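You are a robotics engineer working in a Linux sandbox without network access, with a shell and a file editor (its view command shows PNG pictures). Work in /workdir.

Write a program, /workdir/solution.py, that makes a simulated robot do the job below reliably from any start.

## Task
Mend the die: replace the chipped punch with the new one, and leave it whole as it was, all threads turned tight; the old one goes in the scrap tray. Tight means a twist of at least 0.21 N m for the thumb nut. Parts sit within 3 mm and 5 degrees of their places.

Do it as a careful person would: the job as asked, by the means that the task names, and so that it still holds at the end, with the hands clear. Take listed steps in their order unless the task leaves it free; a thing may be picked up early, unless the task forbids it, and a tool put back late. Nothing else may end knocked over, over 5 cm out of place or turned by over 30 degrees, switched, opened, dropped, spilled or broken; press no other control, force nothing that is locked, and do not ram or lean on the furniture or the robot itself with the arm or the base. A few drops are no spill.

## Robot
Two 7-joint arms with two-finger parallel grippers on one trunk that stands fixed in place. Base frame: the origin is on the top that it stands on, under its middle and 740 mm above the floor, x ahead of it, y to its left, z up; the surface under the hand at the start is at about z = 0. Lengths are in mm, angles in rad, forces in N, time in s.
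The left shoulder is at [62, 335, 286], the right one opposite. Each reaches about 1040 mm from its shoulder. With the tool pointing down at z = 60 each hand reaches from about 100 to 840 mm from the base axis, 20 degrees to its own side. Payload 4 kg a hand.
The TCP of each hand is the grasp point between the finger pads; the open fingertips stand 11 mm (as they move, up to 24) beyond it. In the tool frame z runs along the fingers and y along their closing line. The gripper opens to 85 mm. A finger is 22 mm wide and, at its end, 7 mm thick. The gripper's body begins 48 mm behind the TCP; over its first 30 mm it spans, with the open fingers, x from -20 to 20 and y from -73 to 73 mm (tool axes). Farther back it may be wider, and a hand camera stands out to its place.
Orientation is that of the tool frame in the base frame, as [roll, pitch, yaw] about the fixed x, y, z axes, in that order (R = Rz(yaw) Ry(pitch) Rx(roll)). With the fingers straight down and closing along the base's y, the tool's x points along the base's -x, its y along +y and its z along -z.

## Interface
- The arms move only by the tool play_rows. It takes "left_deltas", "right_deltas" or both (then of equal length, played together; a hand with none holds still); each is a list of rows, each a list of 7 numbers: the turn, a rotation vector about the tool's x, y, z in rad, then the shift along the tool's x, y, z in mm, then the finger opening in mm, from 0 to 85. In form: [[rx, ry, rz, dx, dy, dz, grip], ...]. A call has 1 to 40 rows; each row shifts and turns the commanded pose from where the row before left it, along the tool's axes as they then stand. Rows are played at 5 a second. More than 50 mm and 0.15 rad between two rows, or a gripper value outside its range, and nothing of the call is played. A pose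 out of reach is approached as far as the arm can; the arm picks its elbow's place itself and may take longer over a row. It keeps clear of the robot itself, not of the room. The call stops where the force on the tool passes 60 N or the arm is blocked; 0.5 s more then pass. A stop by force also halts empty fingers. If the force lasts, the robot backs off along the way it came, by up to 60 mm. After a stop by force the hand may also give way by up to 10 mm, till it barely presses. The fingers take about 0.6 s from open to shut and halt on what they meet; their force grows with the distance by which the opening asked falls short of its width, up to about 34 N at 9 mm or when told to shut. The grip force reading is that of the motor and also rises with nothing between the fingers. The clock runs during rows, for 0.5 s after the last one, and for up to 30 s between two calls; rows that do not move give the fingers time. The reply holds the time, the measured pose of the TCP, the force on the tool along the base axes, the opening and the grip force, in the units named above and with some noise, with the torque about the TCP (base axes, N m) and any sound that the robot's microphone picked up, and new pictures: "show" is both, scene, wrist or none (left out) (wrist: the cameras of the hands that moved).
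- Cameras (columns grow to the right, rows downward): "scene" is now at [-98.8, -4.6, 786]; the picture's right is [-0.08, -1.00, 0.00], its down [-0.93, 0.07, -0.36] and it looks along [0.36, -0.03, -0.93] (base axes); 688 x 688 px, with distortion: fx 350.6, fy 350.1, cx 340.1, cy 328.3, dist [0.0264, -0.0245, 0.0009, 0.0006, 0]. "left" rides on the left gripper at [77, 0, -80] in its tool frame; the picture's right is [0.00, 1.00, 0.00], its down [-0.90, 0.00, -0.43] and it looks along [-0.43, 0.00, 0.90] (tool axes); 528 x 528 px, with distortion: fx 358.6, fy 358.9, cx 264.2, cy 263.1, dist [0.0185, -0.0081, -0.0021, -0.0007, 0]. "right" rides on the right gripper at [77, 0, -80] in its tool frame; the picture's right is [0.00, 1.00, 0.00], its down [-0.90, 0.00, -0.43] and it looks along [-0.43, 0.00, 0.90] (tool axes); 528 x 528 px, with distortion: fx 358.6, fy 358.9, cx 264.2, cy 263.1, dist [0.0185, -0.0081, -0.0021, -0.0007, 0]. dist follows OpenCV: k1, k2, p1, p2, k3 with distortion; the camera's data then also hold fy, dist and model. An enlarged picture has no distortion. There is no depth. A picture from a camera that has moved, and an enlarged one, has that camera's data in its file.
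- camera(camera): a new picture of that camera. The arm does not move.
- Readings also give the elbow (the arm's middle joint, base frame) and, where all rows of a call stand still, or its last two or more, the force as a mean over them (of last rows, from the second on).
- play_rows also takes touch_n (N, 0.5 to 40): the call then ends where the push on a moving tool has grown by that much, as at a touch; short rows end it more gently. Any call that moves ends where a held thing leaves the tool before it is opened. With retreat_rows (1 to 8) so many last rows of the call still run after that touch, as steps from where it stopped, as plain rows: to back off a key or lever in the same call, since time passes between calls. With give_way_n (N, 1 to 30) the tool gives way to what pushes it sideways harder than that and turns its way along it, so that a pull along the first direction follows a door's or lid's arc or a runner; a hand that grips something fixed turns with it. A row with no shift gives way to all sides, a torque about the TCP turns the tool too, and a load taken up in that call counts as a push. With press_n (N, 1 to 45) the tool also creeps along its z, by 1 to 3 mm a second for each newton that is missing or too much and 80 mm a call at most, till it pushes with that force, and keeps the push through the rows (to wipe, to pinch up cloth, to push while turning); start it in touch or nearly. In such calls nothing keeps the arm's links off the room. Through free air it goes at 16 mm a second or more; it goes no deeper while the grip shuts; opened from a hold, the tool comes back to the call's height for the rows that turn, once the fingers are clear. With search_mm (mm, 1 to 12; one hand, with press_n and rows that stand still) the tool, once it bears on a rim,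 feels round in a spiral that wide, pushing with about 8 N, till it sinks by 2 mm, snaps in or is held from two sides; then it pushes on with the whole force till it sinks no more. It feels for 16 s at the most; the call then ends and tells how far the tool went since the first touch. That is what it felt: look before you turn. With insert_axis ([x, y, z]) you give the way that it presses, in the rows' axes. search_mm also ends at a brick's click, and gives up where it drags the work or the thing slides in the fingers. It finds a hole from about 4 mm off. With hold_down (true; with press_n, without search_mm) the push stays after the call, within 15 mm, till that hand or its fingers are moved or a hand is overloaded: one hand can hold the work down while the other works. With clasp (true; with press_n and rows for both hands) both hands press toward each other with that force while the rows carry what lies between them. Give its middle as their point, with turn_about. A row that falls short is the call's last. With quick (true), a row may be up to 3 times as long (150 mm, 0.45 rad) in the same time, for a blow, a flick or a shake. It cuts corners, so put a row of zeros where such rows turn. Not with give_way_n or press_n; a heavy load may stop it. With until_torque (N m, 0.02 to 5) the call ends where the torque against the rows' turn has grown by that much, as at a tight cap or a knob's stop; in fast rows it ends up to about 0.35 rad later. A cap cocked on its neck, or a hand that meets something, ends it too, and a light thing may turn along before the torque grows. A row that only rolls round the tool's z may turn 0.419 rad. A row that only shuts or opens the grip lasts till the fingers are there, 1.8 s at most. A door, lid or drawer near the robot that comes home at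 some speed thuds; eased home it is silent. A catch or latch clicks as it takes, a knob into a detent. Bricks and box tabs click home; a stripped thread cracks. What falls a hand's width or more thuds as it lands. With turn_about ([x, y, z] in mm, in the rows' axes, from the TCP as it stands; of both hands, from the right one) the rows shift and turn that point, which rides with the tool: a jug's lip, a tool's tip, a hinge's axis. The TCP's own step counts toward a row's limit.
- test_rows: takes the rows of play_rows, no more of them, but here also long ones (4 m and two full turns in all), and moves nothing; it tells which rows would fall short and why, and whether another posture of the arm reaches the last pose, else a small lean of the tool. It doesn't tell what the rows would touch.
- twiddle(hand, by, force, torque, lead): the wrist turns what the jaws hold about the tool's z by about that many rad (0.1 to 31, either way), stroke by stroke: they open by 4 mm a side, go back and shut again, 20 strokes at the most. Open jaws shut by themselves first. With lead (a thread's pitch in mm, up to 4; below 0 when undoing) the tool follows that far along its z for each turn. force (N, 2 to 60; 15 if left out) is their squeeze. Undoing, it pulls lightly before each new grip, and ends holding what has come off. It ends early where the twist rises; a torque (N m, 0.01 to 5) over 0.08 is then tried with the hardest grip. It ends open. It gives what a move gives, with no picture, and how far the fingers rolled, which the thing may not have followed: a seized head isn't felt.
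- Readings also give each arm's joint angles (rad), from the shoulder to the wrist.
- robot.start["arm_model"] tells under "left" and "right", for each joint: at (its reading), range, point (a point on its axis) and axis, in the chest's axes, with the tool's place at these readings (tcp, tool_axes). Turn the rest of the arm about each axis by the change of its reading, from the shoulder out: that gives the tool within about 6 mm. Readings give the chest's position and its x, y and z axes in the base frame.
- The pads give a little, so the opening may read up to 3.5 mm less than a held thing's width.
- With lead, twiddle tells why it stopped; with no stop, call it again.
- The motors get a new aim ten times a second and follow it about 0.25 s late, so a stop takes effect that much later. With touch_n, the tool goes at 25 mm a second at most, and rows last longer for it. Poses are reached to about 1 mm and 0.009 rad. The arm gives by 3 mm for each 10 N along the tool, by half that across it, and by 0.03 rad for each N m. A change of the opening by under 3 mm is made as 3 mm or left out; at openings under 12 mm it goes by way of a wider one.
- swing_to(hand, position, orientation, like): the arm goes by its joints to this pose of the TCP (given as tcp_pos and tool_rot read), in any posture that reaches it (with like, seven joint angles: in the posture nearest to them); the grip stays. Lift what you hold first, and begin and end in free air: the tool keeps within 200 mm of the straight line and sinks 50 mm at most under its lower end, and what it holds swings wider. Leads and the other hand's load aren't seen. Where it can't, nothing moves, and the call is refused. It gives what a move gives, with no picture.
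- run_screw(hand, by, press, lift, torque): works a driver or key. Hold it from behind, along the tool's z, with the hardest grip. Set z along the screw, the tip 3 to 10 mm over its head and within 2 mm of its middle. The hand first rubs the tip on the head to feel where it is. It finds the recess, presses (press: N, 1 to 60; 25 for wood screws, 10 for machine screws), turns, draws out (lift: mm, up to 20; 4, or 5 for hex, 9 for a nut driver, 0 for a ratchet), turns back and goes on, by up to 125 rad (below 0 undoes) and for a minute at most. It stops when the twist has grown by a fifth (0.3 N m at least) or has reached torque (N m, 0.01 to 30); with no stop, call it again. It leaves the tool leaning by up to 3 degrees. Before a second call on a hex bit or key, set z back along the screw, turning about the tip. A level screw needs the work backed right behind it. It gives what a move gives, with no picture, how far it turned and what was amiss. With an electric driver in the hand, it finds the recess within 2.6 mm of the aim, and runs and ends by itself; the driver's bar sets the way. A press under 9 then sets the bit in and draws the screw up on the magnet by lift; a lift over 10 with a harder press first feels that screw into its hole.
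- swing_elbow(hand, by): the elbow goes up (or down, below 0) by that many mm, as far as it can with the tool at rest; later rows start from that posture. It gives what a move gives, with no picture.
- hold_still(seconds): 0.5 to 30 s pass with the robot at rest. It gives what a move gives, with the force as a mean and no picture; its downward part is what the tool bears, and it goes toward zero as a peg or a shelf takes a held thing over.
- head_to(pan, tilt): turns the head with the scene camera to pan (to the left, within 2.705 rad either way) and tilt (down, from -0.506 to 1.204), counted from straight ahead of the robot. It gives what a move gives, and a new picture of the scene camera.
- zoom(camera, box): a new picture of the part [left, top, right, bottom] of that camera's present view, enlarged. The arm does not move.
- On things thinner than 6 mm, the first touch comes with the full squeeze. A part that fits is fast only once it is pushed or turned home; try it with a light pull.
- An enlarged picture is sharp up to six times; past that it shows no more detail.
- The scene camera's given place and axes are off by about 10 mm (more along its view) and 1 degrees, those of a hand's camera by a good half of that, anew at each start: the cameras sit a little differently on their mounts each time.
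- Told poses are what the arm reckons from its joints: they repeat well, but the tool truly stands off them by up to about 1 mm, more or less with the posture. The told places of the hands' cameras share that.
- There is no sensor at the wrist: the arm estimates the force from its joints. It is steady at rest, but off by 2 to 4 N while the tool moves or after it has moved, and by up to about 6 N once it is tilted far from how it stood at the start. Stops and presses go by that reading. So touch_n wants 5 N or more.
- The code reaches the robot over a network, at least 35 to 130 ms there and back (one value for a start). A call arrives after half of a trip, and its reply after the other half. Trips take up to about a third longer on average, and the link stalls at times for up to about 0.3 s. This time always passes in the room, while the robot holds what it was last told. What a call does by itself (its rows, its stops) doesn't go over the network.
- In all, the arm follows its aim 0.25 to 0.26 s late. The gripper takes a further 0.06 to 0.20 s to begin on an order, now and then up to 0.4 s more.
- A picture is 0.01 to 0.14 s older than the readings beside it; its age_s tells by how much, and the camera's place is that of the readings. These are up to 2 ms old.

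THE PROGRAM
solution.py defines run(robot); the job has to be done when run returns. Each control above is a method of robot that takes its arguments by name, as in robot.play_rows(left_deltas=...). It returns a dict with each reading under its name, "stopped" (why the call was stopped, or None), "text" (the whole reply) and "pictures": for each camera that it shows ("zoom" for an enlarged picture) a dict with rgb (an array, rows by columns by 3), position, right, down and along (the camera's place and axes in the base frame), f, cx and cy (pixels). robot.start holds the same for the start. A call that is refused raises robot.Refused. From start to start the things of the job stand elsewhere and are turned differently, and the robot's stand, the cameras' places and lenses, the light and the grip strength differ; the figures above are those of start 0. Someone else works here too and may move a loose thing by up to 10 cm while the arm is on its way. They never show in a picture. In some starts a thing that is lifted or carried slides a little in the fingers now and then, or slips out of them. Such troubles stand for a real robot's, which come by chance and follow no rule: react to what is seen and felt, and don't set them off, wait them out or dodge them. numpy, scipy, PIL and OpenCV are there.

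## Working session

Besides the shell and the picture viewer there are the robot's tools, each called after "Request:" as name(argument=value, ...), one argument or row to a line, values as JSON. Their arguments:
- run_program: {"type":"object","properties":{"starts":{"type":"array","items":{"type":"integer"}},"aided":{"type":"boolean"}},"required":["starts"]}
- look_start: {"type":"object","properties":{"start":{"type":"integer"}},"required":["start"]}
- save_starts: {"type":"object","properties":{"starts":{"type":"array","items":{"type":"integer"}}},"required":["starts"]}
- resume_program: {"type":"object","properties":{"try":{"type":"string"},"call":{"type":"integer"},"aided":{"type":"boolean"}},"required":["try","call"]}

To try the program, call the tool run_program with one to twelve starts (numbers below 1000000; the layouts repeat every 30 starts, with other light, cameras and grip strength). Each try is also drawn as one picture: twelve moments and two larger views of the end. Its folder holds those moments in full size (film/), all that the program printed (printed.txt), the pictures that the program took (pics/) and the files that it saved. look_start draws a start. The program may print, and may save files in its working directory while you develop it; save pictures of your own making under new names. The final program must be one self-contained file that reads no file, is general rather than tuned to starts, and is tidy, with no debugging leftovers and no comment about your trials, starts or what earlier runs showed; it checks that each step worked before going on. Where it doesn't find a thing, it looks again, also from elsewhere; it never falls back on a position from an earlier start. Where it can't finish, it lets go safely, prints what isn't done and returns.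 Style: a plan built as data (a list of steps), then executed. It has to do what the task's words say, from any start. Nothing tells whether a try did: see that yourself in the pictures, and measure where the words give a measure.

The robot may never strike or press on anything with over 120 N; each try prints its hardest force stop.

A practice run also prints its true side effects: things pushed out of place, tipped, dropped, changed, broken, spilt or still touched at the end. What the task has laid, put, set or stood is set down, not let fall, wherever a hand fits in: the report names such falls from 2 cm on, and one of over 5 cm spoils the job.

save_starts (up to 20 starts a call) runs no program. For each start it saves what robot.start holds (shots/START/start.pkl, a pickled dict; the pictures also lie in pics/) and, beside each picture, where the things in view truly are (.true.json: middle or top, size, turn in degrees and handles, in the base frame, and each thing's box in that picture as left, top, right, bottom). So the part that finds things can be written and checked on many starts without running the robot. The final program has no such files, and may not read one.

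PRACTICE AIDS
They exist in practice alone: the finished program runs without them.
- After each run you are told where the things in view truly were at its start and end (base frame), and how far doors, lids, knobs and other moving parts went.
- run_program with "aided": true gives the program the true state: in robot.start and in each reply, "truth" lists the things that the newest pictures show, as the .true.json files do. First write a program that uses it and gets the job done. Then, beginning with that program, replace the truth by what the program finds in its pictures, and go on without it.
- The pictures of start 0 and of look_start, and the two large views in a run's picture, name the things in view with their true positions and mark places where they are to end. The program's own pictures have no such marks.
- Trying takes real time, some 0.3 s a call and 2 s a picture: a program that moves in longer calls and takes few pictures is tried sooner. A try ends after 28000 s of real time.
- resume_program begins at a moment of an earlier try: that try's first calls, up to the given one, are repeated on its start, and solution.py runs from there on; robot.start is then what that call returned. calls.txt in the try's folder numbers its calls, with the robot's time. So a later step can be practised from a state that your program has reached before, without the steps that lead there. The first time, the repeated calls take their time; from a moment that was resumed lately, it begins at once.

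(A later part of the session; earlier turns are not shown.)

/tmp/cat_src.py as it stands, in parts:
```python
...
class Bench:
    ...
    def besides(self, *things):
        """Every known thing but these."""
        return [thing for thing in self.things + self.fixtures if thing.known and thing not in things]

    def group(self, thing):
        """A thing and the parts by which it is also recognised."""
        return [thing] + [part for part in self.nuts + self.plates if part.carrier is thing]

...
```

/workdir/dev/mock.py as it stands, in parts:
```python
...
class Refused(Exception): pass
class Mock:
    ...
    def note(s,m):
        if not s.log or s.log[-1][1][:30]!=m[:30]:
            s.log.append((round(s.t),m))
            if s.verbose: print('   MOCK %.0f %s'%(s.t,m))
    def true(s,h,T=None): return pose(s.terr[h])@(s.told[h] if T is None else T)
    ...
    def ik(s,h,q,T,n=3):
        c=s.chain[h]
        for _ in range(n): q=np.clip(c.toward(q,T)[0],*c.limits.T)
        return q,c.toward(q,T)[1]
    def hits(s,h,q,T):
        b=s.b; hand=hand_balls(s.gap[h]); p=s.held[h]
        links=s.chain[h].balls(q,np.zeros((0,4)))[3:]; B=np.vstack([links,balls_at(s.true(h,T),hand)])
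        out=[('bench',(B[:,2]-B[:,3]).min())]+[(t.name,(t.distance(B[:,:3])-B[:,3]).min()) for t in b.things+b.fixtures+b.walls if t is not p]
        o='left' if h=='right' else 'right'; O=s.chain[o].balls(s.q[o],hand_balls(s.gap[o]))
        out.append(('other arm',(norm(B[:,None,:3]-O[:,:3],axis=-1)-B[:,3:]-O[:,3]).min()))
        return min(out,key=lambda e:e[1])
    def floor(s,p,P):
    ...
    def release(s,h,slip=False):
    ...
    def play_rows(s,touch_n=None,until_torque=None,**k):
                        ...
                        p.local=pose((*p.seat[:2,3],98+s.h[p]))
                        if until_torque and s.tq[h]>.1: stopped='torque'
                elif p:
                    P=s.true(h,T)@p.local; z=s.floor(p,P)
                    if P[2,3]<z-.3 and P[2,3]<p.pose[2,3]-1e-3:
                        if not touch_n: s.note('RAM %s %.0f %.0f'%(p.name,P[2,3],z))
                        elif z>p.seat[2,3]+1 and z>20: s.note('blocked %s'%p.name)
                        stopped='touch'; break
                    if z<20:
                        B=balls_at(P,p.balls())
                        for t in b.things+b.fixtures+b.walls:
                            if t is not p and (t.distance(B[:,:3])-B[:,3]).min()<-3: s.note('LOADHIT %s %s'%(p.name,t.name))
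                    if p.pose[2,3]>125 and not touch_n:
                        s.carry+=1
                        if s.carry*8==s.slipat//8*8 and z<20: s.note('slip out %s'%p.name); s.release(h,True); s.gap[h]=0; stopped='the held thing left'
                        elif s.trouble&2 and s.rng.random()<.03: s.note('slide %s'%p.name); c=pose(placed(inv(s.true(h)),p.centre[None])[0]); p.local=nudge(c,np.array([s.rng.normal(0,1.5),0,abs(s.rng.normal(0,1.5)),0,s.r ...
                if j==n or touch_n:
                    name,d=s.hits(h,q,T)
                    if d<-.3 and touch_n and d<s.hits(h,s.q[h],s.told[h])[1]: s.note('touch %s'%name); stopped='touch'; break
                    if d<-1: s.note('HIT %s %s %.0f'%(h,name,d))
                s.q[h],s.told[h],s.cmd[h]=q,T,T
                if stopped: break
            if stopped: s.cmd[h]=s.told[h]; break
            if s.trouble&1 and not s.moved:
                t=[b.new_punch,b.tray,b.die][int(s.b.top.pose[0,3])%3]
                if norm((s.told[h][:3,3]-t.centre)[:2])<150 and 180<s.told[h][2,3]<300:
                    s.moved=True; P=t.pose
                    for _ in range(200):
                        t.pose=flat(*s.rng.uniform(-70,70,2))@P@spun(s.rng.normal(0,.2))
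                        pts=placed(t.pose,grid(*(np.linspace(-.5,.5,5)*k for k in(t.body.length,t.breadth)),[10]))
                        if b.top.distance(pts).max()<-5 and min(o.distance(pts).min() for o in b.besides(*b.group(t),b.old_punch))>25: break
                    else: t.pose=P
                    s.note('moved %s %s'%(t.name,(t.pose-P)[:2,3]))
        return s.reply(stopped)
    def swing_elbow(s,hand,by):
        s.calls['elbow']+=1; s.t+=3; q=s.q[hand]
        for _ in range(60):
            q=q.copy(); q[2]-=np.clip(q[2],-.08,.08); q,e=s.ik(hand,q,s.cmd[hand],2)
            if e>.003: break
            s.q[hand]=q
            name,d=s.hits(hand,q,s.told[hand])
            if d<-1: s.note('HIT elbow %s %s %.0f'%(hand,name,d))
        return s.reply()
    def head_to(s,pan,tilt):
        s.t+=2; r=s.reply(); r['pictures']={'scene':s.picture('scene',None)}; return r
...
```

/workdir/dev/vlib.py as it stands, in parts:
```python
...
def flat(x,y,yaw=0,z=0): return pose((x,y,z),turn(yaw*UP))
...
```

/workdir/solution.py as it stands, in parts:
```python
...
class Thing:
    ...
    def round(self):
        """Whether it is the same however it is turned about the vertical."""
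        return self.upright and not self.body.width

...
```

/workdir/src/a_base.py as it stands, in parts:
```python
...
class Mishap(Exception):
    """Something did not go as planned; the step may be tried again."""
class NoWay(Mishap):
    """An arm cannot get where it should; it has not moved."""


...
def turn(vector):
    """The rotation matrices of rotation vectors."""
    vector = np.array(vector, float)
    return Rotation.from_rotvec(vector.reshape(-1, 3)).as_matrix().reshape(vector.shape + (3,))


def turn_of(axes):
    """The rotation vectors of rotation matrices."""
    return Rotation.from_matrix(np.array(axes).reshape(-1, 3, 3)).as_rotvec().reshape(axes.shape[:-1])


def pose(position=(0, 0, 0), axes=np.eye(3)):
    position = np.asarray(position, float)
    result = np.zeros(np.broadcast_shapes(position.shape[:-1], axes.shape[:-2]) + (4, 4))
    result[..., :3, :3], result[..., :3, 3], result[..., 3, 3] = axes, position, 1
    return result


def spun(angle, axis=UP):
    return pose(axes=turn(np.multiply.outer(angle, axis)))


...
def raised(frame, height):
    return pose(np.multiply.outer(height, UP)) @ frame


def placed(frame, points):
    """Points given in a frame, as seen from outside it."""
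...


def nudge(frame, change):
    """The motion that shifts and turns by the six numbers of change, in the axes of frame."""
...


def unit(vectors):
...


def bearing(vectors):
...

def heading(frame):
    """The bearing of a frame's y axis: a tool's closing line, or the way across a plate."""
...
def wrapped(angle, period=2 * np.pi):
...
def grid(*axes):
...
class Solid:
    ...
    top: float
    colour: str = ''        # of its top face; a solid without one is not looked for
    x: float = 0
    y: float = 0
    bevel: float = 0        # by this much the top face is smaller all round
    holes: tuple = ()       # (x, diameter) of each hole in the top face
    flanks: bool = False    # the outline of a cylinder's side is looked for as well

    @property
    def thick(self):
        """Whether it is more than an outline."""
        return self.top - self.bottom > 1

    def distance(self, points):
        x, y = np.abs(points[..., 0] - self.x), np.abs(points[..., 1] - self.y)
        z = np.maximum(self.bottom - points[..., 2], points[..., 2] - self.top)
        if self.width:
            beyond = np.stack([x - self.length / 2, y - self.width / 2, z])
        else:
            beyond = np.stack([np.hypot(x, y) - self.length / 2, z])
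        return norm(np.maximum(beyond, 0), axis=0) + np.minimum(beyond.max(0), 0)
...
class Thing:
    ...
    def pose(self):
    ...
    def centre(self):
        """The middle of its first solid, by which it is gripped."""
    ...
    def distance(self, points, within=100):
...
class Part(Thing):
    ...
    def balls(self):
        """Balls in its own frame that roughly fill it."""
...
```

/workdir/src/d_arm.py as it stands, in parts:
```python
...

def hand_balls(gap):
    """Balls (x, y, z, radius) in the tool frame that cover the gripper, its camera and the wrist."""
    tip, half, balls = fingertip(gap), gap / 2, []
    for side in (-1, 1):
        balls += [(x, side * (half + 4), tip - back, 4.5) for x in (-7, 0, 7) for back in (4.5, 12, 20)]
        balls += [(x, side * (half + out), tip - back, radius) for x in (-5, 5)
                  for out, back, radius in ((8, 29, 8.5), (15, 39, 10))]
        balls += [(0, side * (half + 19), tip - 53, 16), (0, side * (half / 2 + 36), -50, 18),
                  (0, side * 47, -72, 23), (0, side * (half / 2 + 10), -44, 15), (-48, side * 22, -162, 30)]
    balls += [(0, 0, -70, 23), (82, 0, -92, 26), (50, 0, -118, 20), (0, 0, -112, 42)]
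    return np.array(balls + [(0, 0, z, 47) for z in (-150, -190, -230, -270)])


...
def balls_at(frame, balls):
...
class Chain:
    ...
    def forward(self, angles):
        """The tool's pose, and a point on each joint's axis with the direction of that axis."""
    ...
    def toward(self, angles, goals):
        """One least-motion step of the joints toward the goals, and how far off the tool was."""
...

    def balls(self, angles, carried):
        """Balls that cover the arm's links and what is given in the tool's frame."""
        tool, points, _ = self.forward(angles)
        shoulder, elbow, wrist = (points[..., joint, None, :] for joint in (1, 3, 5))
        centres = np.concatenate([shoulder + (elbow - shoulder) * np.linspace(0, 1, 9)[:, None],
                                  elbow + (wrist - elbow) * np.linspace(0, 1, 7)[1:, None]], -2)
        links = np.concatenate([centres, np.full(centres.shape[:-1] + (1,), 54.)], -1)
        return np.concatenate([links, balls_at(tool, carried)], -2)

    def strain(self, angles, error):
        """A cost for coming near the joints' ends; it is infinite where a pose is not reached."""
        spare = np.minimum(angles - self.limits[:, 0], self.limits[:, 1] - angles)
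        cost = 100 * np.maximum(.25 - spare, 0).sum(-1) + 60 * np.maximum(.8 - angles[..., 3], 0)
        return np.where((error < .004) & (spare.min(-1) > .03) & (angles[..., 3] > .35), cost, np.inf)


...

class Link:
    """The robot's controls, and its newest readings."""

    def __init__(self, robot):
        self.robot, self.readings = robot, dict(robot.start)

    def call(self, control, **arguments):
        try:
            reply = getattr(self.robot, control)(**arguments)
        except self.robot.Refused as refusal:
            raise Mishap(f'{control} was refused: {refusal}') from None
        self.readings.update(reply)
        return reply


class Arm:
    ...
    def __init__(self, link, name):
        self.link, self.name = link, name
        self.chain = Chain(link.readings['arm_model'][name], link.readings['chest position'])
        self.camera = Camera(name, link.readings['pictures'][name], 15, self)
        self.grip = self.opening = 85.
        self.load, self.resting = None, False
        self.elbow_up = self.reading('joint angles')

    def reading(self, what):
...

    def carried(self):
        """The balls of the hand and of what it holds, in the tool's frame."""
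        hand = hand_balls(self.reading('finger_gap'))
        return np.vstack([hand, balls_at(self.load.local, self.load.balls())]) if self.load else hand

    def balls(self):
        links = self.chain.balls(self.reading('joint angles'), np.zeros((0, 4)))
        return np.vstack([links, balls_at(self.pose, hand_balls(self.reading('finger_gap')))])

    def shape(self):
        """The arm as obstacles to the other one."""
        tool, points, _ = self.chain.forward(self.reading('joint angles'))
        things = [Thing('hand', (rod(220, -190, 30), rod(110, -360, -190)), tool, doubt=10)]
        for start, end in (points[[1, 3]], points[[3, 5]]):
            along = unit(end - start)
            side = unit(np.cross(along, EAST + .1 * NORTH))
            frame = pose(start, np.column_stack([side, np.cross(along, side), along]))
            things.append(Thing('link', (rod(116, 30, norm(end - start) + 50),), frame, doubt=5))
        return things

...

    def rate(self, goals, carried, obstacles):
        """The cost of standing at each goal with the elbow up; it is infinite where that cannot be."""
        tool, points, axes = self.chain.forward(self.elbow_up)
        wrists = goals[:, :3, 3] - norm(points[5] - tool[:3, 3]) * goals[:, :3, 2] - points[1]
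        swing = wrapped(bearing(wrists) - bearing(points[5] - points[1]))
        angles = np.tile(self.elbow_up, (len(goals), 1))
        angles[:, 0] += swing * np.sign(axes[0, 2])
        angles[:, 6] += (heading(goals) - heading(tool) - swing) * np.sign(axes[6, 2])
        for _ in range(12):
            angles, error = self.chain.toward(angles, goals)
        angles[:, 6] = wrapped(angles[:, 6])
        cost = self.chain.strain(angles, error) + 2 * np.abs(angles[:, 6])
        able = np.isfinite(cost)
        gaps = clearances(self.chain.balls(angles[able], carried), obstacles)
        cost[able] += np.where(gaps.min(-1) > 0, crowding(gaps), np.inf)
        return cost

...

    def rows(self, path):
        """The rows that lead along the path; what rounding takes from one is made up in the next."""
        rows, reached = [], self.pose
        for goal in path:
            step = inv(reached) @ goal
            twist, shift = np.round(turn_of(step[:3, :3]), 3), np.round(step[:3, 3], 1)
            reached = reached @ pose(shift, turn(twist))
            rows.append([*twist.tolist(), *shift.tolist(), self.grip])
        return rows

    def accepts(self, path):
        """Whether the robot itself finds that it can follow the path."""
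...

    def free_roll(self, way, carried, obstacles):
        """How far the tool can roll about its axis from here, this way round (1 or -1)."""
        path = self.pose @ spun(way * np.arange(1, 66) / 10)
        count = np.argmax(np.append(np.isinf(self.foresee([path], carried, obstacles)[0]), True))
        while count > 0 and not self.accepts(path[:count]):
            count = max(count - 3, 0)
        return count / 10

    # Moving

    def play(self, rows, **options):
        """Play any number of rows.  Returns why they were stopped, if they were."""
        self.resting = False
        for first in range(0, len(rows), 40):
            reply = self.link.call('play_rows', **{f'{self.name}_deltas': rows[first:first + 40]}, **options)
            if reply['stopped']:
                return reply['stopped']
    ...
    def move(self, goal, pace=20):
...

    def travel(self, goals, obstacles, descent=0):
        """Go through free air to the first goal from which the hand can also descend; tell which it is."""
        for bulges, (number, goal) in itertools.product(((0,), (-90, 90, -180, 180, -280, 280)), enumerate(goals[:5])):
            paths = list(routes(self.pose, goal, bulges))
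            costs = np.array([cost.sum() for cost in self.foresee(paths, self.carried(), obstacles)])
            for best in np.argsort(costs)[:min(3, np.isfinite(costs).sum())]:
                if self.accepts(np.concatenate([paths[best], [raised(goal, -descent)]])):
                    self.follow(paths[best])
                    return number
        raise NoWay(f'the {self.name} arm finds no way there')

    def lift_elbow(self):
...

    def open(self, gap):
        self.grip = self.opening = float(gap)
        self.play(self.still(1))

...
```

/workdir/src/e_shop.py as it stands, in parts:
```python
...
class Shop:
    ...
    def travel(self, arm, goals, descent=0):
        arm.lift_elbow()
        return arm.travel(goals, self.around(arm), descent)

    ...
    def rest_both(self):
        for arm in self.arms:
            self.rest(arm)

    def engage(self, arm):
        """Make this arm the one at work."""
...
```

View /workdir/runs/011_start0/film.png

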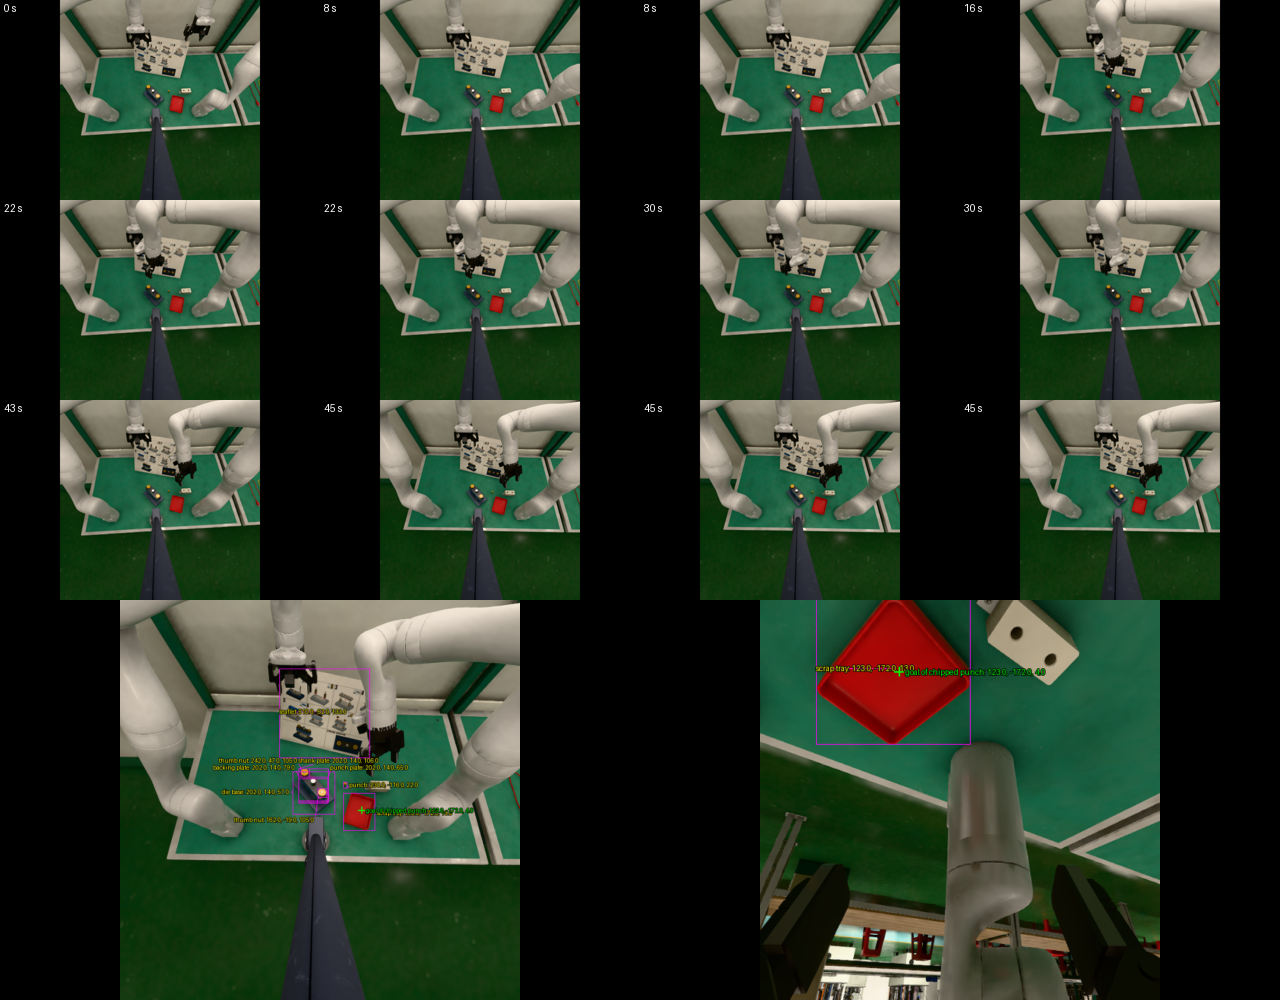

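```bash
cd /workdir; mkdir -p old/src_v1; cp src/*.py old/src_v1/; python3 - <<'EOF'
import re
p='src/d_arm.py'; s=open(p).read()

s=s.replace('''def hand_balls(gap):''','''ELBOW_UP = np.array([0, .4, 0, 1.6, 0, 1.1, 0])     # a posture with the tool down and the elbow over the arm
LEVELS = (0, 170, 210, 270, 340, 420)               # the heights at which a hand may cross the bench
HOP = np.array([.8, .8, .8, .8, .8, .8, 1.6])       # the most that each joint turns in one swing


def hand_balls(gap):''',1)

a=s.index('    def balls(self, angles, carried):'); 
s=s[:a]+'''    def reach(self, angles, goals, steps):
        """The postures near these that come nearest to the goals, and whether they get there."""
        for _ in range(steps):
            angles, error = self.toward(angles, goals)
        return angles, error < .004

    def solve(self, goals):
        """The postures with the elbow up that come nearest to the goals, and whether they get there."""
        tool, points, axes = self.forward(ELBOW_UP)
        wrists = goals[..., :3, 3] - norm(points[5] - tool[:3, 3]) * goals[..., :3, 2]
        swing = wrapped(bearing(wrists - points[1]) - bearing(points[5] - points[1]))
        angles = np.zeros(swing.shape + (7,)) + ELBOW_UP
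        angles[..., 0] += swing * np.sign(axes[0, 2])
        angles[..., 6] += (heading(goals) - heading(tool) - swing) * np.sign(axes[6, 2])
        angles, reached = self.reach(angles, goals, 12)
        return wrapped(angles), reached

    def trail(self, angles, path):
        """The postures in which the arm follows a path from this one, as far as it can."""
        postures = []
        for goal in path:
            angles, reached = self.reach(angles, goal, 3)
            if not reached:
                break
            postures.append(angles)
        return np.reshape(postures, (-1, 7))

    def hops(self, first, last, bow):
        """Postures that lead from first to last in short swings, on a way that bows outward by this much."""
        middle = (first + last) / 2
        tool = self.forward(middle)[0]
        bowed, _ = self.reach(middle, pose(bow * unit((tool[:3, 3] - self.shoulder) * (1, 1, 0))) @ tool, 4)
        share = np.linspace(0, 1, int(np.max(np.abs(last - first) / HOP)) + (4 if bow else 2))[:, None]
        return first + share * (last - first) + np.sin(np.pi * share) * (bowed - middle)

'''+s[a:]

a=s.index('    def strain(self'); b=s.index('class Link:')
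s=s[:a]+'''    def strain(self, angles):
        """A cost for coming near the joints' ends or a straight elbow or wrist; it is infinite at them."""
        spare = np.minimum(angles - self.limits[:, 0], self.limits[:, 1] - angles)
        bend = angles[..., [3, 5]].min(-1)
        cost = 100 * np.maximum(.25 - spare, 0).sum(-1) + 60 * np.maximum(.8 - bend, 0)
        return np.where((spare.min(-1) > .03) & (bend > .3), cost, np.inf)


def clearances(balls, obstacles):
    """For each set of balls, its distance from the bench and from each obstacle."""
    centres, radii = balls[..., 3:, :3], balls[..., 3:, 3]
    gaps = [centres[..., 2]] + [thing.distance(centres) - thing.doubt for thing in obstacles]
    return np.stack([(gap - radii).min(-1) for gap in gaps], -1)


def line(start, end, pace=30):
    """The poses that lead straight from start to end, one for each row."""
    way, twist = (end - start)[:3, 3], turn_of(start[:3, :3].T @ end[:3, :3])
    count = int(max(norm(way) / pace, norm(twist) / .13)) + 1
    share = np.arange(1, count + 1)[:, None] / count
    return pose(start[:3, 3] + share * way, start[:3, :3] @ turn(share * twist))


'''+s[b:]

s=s.replace('''        self.load, self.resting = None, False
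        self.elbow_up = self.reading('joint angles')
''','''        self.load, self.resting = None, False
''')
s=s.replace('''    def carried(self):''','''    @property
    def angles(self):
        return self.reading('joint angles')

    def carried(self):''',1)
s=s.replace("self.chain.balls(self.reading('joint angles'), np.zeros((0, 4)))","self.chain.balls(self.angles, np.zeros((0, 4)))")
s=s.replace("self.chain.forward(self.reading('joint angles'))\n","self.chain.forward(self.angles)\n")

a=s.index('    def rate(self'); b=s.index('    def rows(self')
s=s[:a]+'''    def hazard(self, postures, carried, obstacles, least=0.):
        """A cost for each posture that grows near obstacles; it is infinite within the least distance."""
        cost = self.chain.strain(postures)
        able = np.isfinite(cost)
        gaps = clearances(self.chain.balls(postures[able], carried), obstacles)
        cost[able] += np.where((gaps > least).all(-1), (np.clip(25 - gaps, 0, 25) ** 2).sum(-1) / 25, np.inf)
        return cost

    def leeway(self, carried, obstacles):
        """The least distances to keep from here on: none, or a little less than the arm has already."""
        return np.minimum(clearances(self.chain.balls(self.angles, carried), obstacles) - 1.5, 0)

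    def rate(self, goals, carried, obstacles):
        """The cost of standing at each goal; it is infinite where that cannot be."""
        postures, reached = self.chain.solve(goals)
        cost = np.full(len(goals), np.inf)
        cost[reached] = self.hazard(postures[reached], carried, obstacles) + 2 * np.abs(postures[reached, 6])
        return cost

    def route(self, goal, obstacles):
        """The best way to the goal: a pose to rise to, postures to swing through, a pose to descend from."""
        start, carried, chain = self.pose, self.carried(), self.chain
        least, options = self.leeway(carried, obstacles), []
        for bows in ((0,), (-80, 80, -160, 160)):
            for level in sorted({max(level, min(start[2, 3], goal[2, 3])) for level in LEVELS}):
                out, over = (raised(end, max(level - end[2, 3], 0)) for end in (start, goal))
                up, down = line(start, out, 20), np.concatenate([[over], line(over, goal, 20)])
                rise, fall = chain.trail(self.angles, up), chain.trail(chain.solve(over)[0], down)
                for bow in bows if len(rise) == len(up) and len(fall) == len(down) else ():
                    hops = chain.hops(rise[-1], fall[0], bow)
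                    postures = np.vstack([rise, *np.linspace(hops[:-1], hops[1:], 16, axis=1), fall])
                    times = .01 + np.abs(np.diff(postures, axis=0)).max(-1)
                    cost = times @ (3 + self.hazard(postures[1:], carried, obstacles, least))
                    if np.isfinite(cost):
                        options.append((cost, out, hops[1:-1], over))
            if options and min(option[0] for option in options) < 40:
                break
        if not options:
            raise NoWay(f'the {self.name} arm finds no way there')
        return min(options, key=lambda option: option[0])[1:]

'''+s[b:]

a=s.index('    def free_roll(self'); b=s.index('    # Moving')
s=s[:a]+'''    def free_roll(self, way, carried, obstacles):
        """How far the tool can roll about its axis from here, this way round (1 or -1)."""
        path = self.pose @ spun(way * np.arange(1, 66) / 10)
        costs = self.hazard(self.chain.trail(self.angles, path), carried, obstacles, self.leeway(carried, obstacles))
        count = np.argmax(np.append(np.isinf(costs), True))
        while count > 0 and not self.accepts(path[:count]):
            count = max(count - 3, 0)
        return count / 10

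'''+s[b:]

a=s.index('    def travel(self'); b=s.index('    def open(self')
s=s[:a]+'''    def swing(self, goal, posture):
        self.resting = False
        reply = self.link.call('swing_to', hand=self.name, position=goal[:3, 3].tolist(), like=posture.tolist(),
                               orientation=Rotation.from_matrix(goal[:3, :3]).as_euler('xyz').tolist())
        if reply['stopped']:
            raise Mishap(f'the {self.name} arm was stopped: {reply["stopped"]}')

    def travel(self, goals, obstacles, descent=0):
        """Go through free air to the first goal from which the hand can also descend; tell which it is."""
        for number, goal in enumerate(goals[:6]):
            try:
                out, hops, over = self.route(goal, obstacles)
                if out[2, 3] > self.pose[2, 3] + 2:
                    self.move(out, pace=30)
                for posture in hops:
                    self.swing(self.chain.forward(posture)[0], posture)
                self.swing(over, self.chain.solve(over)[0])
            except NoWay:
                continue
            if self.accepts(line(over, raised(goal, -descent))):
                if over[2, 3] > goal[2, 3] + 2:
                    self.move(goal, pace=30)
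                return number
        raise NoWay(f'the {self.name} arm finds no way there')

'''+s[b:]
s=s.replace("raise Mishap(f'{control} was refused: {refusal}') from None","raise NoWay(f'{control} was refused: {refusal}') from None")
open(p,'w').write(s)

p='src/a_base.py'; s=open(p).read()
s=s.replace('"""An arm cannot get where it should; it has not moved."""','"""An arm cannot get where it should."""')
open(p,'w').write(s)

p='src/e_shop.py'; s=open(p).read()
s=s.replace('''        arm.lift_elbow()
        return arm.travel''','''        return arm.travel''')
s=s.replace('''        for arm in self.arms:
            arm.lift_elbow()
            arm.elbow_up = arm.reading('joint angles')
''','')
open(p,'w').write(s)

p='dev/mock.py'; s=open(p).read()
a=s.index('    def swing_elbow'); b=s.index('    def head_to')
s=s[:a]+'''    def swing_to(s,hand,position,orientation,like):
        s.calls['swing']+=1; h=hand; b=s.b; G=pose(position,Rotation.from_euler('xyz',orientation).as_matrix())
        q1,e=s.ik(h,np.array(like)+s.rng.normal(0,.03)*np.array([1,0,1,0,0,0,0]),G,6)
        if e>.003: raise Refused('no posture')
        q0=s.q[h]; n=int(np.abs(q1-q0).max()/.04)+1; s.t+=.5+np.abs(q1-q0).max()/.33
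        for j in range(1,n+1):
            q=q0+(q1-q0)*j/n; T=s.chain[h].forward(q)[0]; p=s.held[h]; stopped=None
            if p: stopped=s.carrying(h,p,s.true(h,T)@p.local,j%3==0)
            name,d=s.hits(h,q,T)
            if d<-1: s.note('HIT %s %s %.0f'%(h,name,d))
            s.q[h],s.told[h],s.cmd[h]=q,T,T
            if stopped: return s.reply(stopped)
            s.mover(h)
        return s.reply()
    def carrying(s,h,p,P,free):
        b=s.b; z=s.floor(p,P); B=balls_at(P,p.balls())
        if z<20 or P[2,3]>118:
            for t in b.things+b.fixtures+b.walls:
                if t is not p and (t.distance(B[:,:3])-B[:,3]).min()<-3: s.note('LOADHIT %s %s'%(p.name,t.name))
        if p.pose[2,3]>125 and free:
            s.carry+=1
            if s.carry*8>=s.slipat>0 and z<20: s.slipat=-1; s.note('slip out %s'%p.name); s.release(h,True); s.gap[h]=0; return 'the held thing left'
            elif s.trouble&2 and s.rng.random()<.03: s.note('slide %s'%p.name); c=pose(placed(inv(s.true(h)),p.centre[None])[0]); p.local=nudge(c,np.array([s.rng.normal(0,1.5),0,abs(s.rng.normal(0,1.5)),0,s.rng.normal(0,.04),0]))@p.local
    def mover(s,h):
        b=s.b
        if s.trouble&1 and not s.moved:
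            t=[b.new_punch,b.tray,b.die][int(s.b.top.pose[0,3])%3]
            if norm((s.told[h][:3,3]-t.centre)[:2])<150 and 180<s.told[h][2,3]<300:
                s.moved=True; P=t.pose
                for _ in range(200):
                    t.pose=flat(*s.rng.uniform(-70,70,2))@P@spun(s.rng.normal(0,.2))
                    pts=placed(t.pose,grid(*(np.linspace(-.5,.5,5)*k for k in(t.body.length,t.breadth)),[10]))
                    if b.top.distance(pts).max()<-5 and min(o.distance(pts).min() for o in b.besides(*b.group(t),b.old_punch))>25: break
                else: t.pose=P
                s.note('moved %s %s'%(t.name,(t.pose-P)[:2,3]))
'''+s[b:]
a=s.index('                    if z<20:\n                        B=balls_at'); b=s.index('                if j==n or touch_n:')
s=s[:a]+"                    stopped=s.carrying(h,p,P,not touch_n)\n"+s[b:]
a=s.index('            if s.trouble&1 and not s.moved:\n                t=[b.new'); b=s.index('        return s.reply(stopped)\n    def swing_to')
s=s[:a]+"            s.mover(h)\n"+s[b:]
open(p,'w').write(s)
EOF
grep -n "elbow_up\|lift_elbow\|foresee\|crowding" src/*.py; timeout 550 python3 dev/mock.py 0 -v 2>&1 | tail -50
```

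```text
look round
take stock of the bench
find the scrap tray
find the new punch
unscrew the first nut
unscrew the second nut
lift off the shank plate
lift off the backing plate
put the chipped punch in the scrap tray
put in the new punch
put back the backing plate
put back the shank plate
screw the first nut on tight
screw the second nut on tight
  the die is not where it was
take the hands away
The die is mended.
0 ok [] t 1255 real 68 {'zoom': 185, 'swing': 113, 'test': 105, 'play': 419} [] []
```

```bash
cd /workdir; df -h . | tail -1; du -sh runs; ls runs/011_start0/pics; cat runs/011_start0/pics/*zoom*.json | head -c 900; echo; ls runs/010*/ | head -20
```

```text
/dev/vda        252G  1.9G   80G   3% /
262M	runs
000_left.json
000_left.png
000_right.json
000_right.png
000_scene.json
000_scene.png
014_zoom.json
014_zoom.png
015_scene.json
015_scene.png
016_zoom.json
016_zoom.png
{"position": [289.5, -143.7, 283.6], "right": [0.5378, -0.843, -0.0008], "down": [-0.4921, -0.3147, 0.8117], "along": [-0.6845, -0.4361, -0.5842], "f": 361.1, "cx": 263.6, "cy": 261.8, "age_s": 0.028}{"position": [-98.6, -0.1, 786.0], "right": [-0.0026, -1.0, 0.0], "down": [-0.932, 0.0024, -0.3624], "along": [0.3624, -0.0009, -0.932], "f": 326.5, "cx": 340.1, "cy": 325.5, "age_s": 0.034}
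back_0_0.pkl
back_0_0.png
back_0_2.5.pkl
back_0_2.5.png
back_1.5_0.pkl
back_1.5_0.png
back_in.pkl
back_in.png
back_low.pkl
back_low.png
back_open.pkl
back_open.png
back_over.pkl
back_over.png
back_park.pkl
back_park.png
back_set.pkl
back_set.png
calls.txt
film
```

```bash
cd /workdir; (OMP_NUM_THREADS=1 OPENBLAS_NUM_THREADS=1 timeout 570 python3 dev/mock.py 1 2 3 4 14 7 > /tmp/mock_a.txt 2>&1 &) ; OMP_NUM_THREADS=1 OPENBLAS_NUM_THREADS=1 timeout 560 python3 dev/mock.py 11 13 18 19 20 21 > /tmp/mock_b.txt 2>&1; cut -c1-420 /tmp/mock_a.txt /tmp/mock_b.txt
```

```text
1 ok [] t 1178 real 66 {'zoom': 189, 'swing': 83, 'test': 111, 'play': 450} [] []
2 BAD ['shank plate', 'backing plate'] t 740 real 56 {'zoom': 156, 'swing': 57, 'test': 121, 'play': 341} [] ['the left arm finds no way there', 'the left arm finds no way there', 'the left arm finds no way there', 'the left arm finds no way there', 'the left arm finds no way there']
3 BAD ['first nut', 'second nut'] t 779 real 73 {'zoom': 148, 'swing': 67, 'test': 68, 'play': 242} [(722, 'blocked first nut'), (771, 'SHORT right 0.005')] ['the scrap tray has moved', 'the die is not where it was', 'the right arm finds no way there', 'the right arm finds no way there', 'the right arm finds no way there']
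4 ok [] t 1224 real 62 {'zoom': 177, 'swing': 100, 'test': 100, 'play': 441} [] []
11 BAD ['shank plate', 'backing plate'] t 469 real 42 {'zoom': 88, 'swing': 46, 'test': 53, 'play': 134} [] ['the left arm finds no way there', 'the left arm finds no way there', 'the left arm finds no way there', 'the left arm finds no way there', 'the left arm finds no way there']
13 BAD ['shank plate', 'backing plate'] t 464 real 38 {'zoom': 88, 'swing': 48, 'test': 53, 'play': 132} [] ['the left arm finds no way there', 'the left arm finds no way there', 'the left arm finds no way there', 'the left arm finds no way there', 'the left arm finds no way there']
18 BAD ['new punch', 'second nut'] t 136 real 35 {'zoom': 31, 'swing': 24, 'test': 14, 'play': 20} [] ['the die is not where it was', 'the left arm finds no way there', 'the left arm finds no way there', 'the left arm finds no way there', 'the left arm finds no way there']
19 BAD ['new punch', 'old'] t 400 real 61 {'zoom': 50, 'swing': 110, 'test': 51, 'play': 30} [] ['the die is not where it was', 'the die is not where it was', 'the die is not where it was', 'the die is not where it was', 'the die is not where it was']
20 BAD ['new punch', 'first nut'] t 349 real 46 {'zoom': 66, 'swing': 22, 'test': 42, 'play': 114} [] ['the second nut is not in its place on the die', 'the left arm finds no way there', 'the left arm finds no way there', 'the left arm finds no way there', 'the left arm finds no way there']
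21 BAD ['new punch', 'old'] t 436 real 55 {'zoom': 49, 'swing': 127, 'test': 50, 'play': 29} [] ['the die is not where it was', 'the die is not where it was', 'the die is not where it was', 'the die is not where it was', 'the die is not where it was']
```

```bash
cd /workdir; cat > dev/rec_tail.py <<'EOF'


# ---- DEV RECORDER
import pickle as _pk, time as _time, traceback as _tb, sys as _sys
class _Rec:
    def __init__(s, robot):
        s.r, s.Refused, s.start = robot, robot.Refused, robot.start
        s.f = open('rec.pkl', 'wb'); s.log = open('log.txt', 'w'); s.n = 0; s.t = 0; s.t0 = _time.time()
        s.dump('start', {}, robot.start)
    def dump(s, name, k, r):
        if isinstance(r, dict):
            r = dict(r); r['pictures'] = {c: {**p, 'rgb': (p['rgb'].shape, int(p['rgb'].sum()))} for c, p in r.get('pictures', {}).items()}
        _pk.dump((name, k, r), s.f); s.f.flush()
    def __getattr__(s, name):
        def call(**k):
            s.n += 1; fr = _sys._getframe(2); st = []
            while fr and fr.f_code.co_name != 'perform': st.append(fr.f_code.co_name); fr = fr.f_back
            try: r = getattr(s.r, name)(**k)
            except s.Refused as e:
                s.dump(name, k, str(e)); s.log.write('%d %s REFUSED %s\n' % (s.n, name, e)); raise
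            s.dump(name, k, r); s.t = r.get('t', s.t)
            h = k.get('hand') or next((x[:-7] for x in k if x.endswith('_deltas')), None); x = ''
            if h and h + '_tcp_pos' in r:
                x = '%s %s rot %s F %s tz %s gap %s gf %s' % (h[0], *(np.round(r[h + '_' + w], 2).tolist() for w in ('tcp_pos', 'tool_rot', 'contact_force')), r[h + '_ft_torque'][2], r[h + '_finger_gap'], r[h + '_grip_force'])
            if name == 'test_rows': x = r['text'][:150]
            if name == 'zoom': x = '%s %s' % (k['camera'], k['box'])
            snd = ' '.join(l for l in r['text'].splitlines() if 'sound' in l or 'heard' in l)
            s.log.write('%d t%.1f R%.0f %s [%s] %s %s %s\n' % (s.n, s.t, _time.time() - s.t0, name, '<'.join(st[:4]), x, r['stopped'] or '', snd)); s.log.flush()
            return r
        return call
_run, _print = run, print
def run(robot):
    global print
    rec = _Rec(robot)
    def print(*a): _print('[%d t%.0f]' % (rec.n, rec.t), *a, flush=True); rec.log.write('## ' + ' '.join(map(str, a)) + '\n')
    _run(rec)
EOF
cat > dev/build.sh <<'EOF'
#!/bin/sh
cd /workdir
if [ "$1" = final ]; then cat src/[a-z]_*.py > solution.py; else cat src/[a-z]_*.py dev/rec_tail.py > solution.py; fi
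python3 -m py_compile solution.py && wc -l solution.py
EOF
chmod +x dev/build.sh; dev/build.sh
```

```text
1684 solution.py
```

Request:
run_program(
  starts=[0,1,4],
  aided=true,
)

```text
start 0: the program ran to its end; ended at 1630 s after 1101 calls; force stops 0; side effects: none; picture: runs/012_start0/film.png
truly, at the start (base frame, mm): die base middle [202.0, 14.0, 57.0], turned -140.0 degrees; punch plate middle [202.0, 14.0, 65.0], turned -140.0 degrees; punch middle [230.0, -116.0, 22.0], turned 126.0 degrees; backing plate middle [202.0, 14.0, 79.0], turned -140.0 degrees; shank plate middle [202.0, 14.0, 106.0], turned -140.0 degrees; thumb nut middle [242.0, 47.0, 105.0], turned -140.0 degrees; thumb nut middle [162.0, -19.0, 105.0], turned -140.0 degrees; scrap tray top [123.0, -172.0, 4.0], turned -17.0 degrees; leaflet middle [510.0, -52.0, 133.0], turned -104.0 degrees
truly, at the end (base frame, mm): die base middle [202.0, 14.0, 57.0], turned -140.0 degrees; die spring middle [162.0, -20.0, 40.0], turned -140.0 degrees; punch plate middle [201.0, 14.0, 65.0], turned -140.0 degrees; backing plate middle [201.0, 13.0, 79.0], turned -140.0 degrees; shank plate middle [202.0, 14.0, 106.0], turned -141.0 degrees; thumb nut middle [242.0, 47.0, 105.0], turned 35.0 degrees; thumb nut middle [162.0, -20.0, 105.0], turned 98.0 degrees; chipped punch middle [124.0, -175.0, 26.0], turned -106.0 degrees; scrap tray top [123.0, -172.0, 4.0], turned -17.0 degrees
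[0 t0] look round
[11 t26] take stock of the bench
[37 t74] find the scrap tray
[37 t74] find the new punch
[55 t94] unscrew the first nut
[156 t264] unscrew the second nut
[255 t434] lift off the shank plate
[290 t478] lift off the backing plate
[325 t526] put the chipped punch in the scrap tray
[384 t623] put in the new punch
[414 t663] put back the backing plate
[446 t705] put back the shank plate
[479 t757]   the die is not where it was
[504 t788]   the die has moved
[512 t794]   the die is not where it was
[571 t878]   the die is not where it was
[596 t910]   the die has moved
[632 t957] screw the first nut on tight
[748 t1127]   the die is not where it was
[861 t1298] screw the second nut on tight
[1095 t1617] take the hands away
[1101 t1630] The die is mended.

start 1: the program ran to its end; ended at 2636 s after 1703 calls; force stops 0; side effects: none; picture: runs/012_start1/film.png
truly, at the start (base frame, mm): die base middle [207.0, -202.0, 57.0], turned -90.0 degrees; punch plate middle [207.0, -202.0, 65.0], turned -90.0 degrees; punch middle [284.0, -321.0, 22.0], turned -177.0 degrees; backing plate middle [207.0, -202.0, 79.0], turned -90.0 degrees; shank plate middle [207.0, -202.0, 106.0], turned -90.0 degrees; thumb nut middle [207.0, -150.0, 105.0], turned -90.0 degrees; thumb nut middle [206.0, -254.0, 105.0], turned -90.0 degrees; scrap tray top [344.0, -570.0, 4.0], turned -32.0 degrees; scrap tray middle [344.0, -570.0, 13.0], turned -32.0 degrees; leaflet middle [448.0, -91.0, 133.0], turned -49.0 degrees
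truly, at the end (base frame, mm): die base middle [207.0, -202.0, 57.0], turned -90.0 degrees; die spring middle [207.0, -254.0, 40.0], turned -90.0 degrees; punch plate middle [207.0, -203.0, 65.0], turned -90.0 degrees; punch middle [284.0, -321.0, 22.0], turned -177.0 degrees; backing plate middle [207.0, -203.0, 79.0], turned -91.0 degrees; shank plate middle [207.0, -202.0, 106.0], turned -91.0 degrees; thumb nut middle [207.0, -150.0, 113.0], turned -164.0 degrees; thumb nut middle [98.0, -180.0, 8.0], turned 13.0 degrees; chipped punch middle [345.0, -575.0, 26.0], turned 116.0 degrees; scrap tray top [344.0, -570.0, 4.0], turned -32.0 degrees; leaflet middle [448.0, -91.0, 133.0], turned -49.0 degrees
[0 t0] look round
[10 t23] take stock of the bench
[33 t67] find the scrap tray
[33 t67] find the new punch
[49 t78] unscrew the first nut
[151 t240] unscrew the second nut
[285 t431] lift off the shank plate
[326 t480] lift off the backing plate
[365 t526] put the chipped punch in the scrap tray
[424 t612] put in the new punch
[424 t612] put back the backing plate
[459 t655] put back the shank plate
[498 t698] screw the first nut on tight
[548 t758]   the die is not where it was
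[704 t1026]   the die is nowhere to be seen
[845 t1254]   the die is nowhere to be seen
[986 t1483]   the die is nowhere to be seen
[1127 t1713]   the die is nowhere to be seen
[1268 t1942]   the die is nowhere to be seen
[1409 t2171]   the die is nowhere to be seen
[1550 t2400]   the die is nowhere to be seen
[1692 t2625]   the die is nowhere to be seen
[1701 t2635]   neither hand gets at the first nut
[1703 t2636] Not done: screw the first nut on tight; screw the second nut on tight; take the hands away.

start 4: the program ran to its end; ended at 663 s after 380 calls; force stops 0; side effects: none; picture: runs/012_start4/film.png
truly, at the start (base frame, mm): die base middle [250.0, 141.0, 57.0], turned -141.0 degrees; die spring middle [290.0, 174.0, 40.0], turned -141.0 degrees; die spring middle [209.0, 109.0, 40.0], turned -141.0 degrees; punch plate middle [250.0, 141.0, 65.0], turned -141.0 degrees; punch middle [152.0, -29.0, 22.0], turned -41.0 degrees; backing plate middle [250.0, 141.0, 79.0], turned -141.0 degrees; shank plate middle [250.0, 141.0, 106.0], turned -141.0 degrees; thumb nut middle [290.0, 174.0, 105.0], turned -141.0 degrees; thumb nut middle [209.0, 109.0, 105.0], turned -141.0 degrees; scrap tray top [50.0, -175.0, 4.0], turned -113.0 degrees; leaflet middle [503.0, 275.0, 133.0], turned -78.0 degrees
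truly, at the end (base frame, mm): die base middle [250.0, 141.0, 57.0], turned -141.0 degrees; die spring middle [290.0, 174.0, 40.0], turned -141.0 degrees; die spring middle [209.0, 109.0, 40.0], turned -141.0 degrees; punch plate middle [250.0, 142.0, 65.0], turned -141.0 degrees; pilot pin middle [267.0, 156.0, 62.0], turned -141.0 degrees; pilot pin middle [233.0, 128.0, 62.0], turned -142.0 degrees; punch middle [152.0, -29.0, 22.0], turned -41.0 degrees; backing plate middle [382.0, 60.0, 9.0], turned -89.0 degrees; shank plate middle [320.0, 280.0, 18.0], turned -59.0 degrees; thumb nut middle [160.0, 200.0, 8.0], turned 133.0 degrees; thumb nut middle [221.0, 240.0, 8.0], turned 163.0 degrees; chipped punch middle [51.0, -175.0, 26.0], turned -173.0 degrees; scrap tray top [50.0, -175.0, 4.0], turned -113.0 degrees
[0 t0] look round
[11 t24] take stock of the bench
[37 t70] find the scrap tray
[37 t70] find the new punch
[57 t93] unscrew the first nut
[157 t258] unscrew the second nut
[254 t419] lift off the shank plate
[286 t461] lift off the backing plate
[323 t509] put the chipped punch in the scrap tray
[374 t588] put in the new punch
[374 t588]   no hold brings the new punch there
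[375 t622]   no hold brings the new punch there
[375 t622]   no hold brings the new punch there
[375 t622]   no hold brings the new punch there
[375 t622]   no hold brings the new punch there
[375 t622]   no hold brings the new punch there
[375 t622]   no hold brings the new punch there
[375 t622]   no hold brings the new punch there
[375 t622]   no hold brings the new punch there
[375 t622]   no hold brings the new punch there
[380 t663] Not done: put in the new punch; put back the backing plate; put back the shank plate; screw the first nut on tight; screw the second nut on tight; take the hands away.
```

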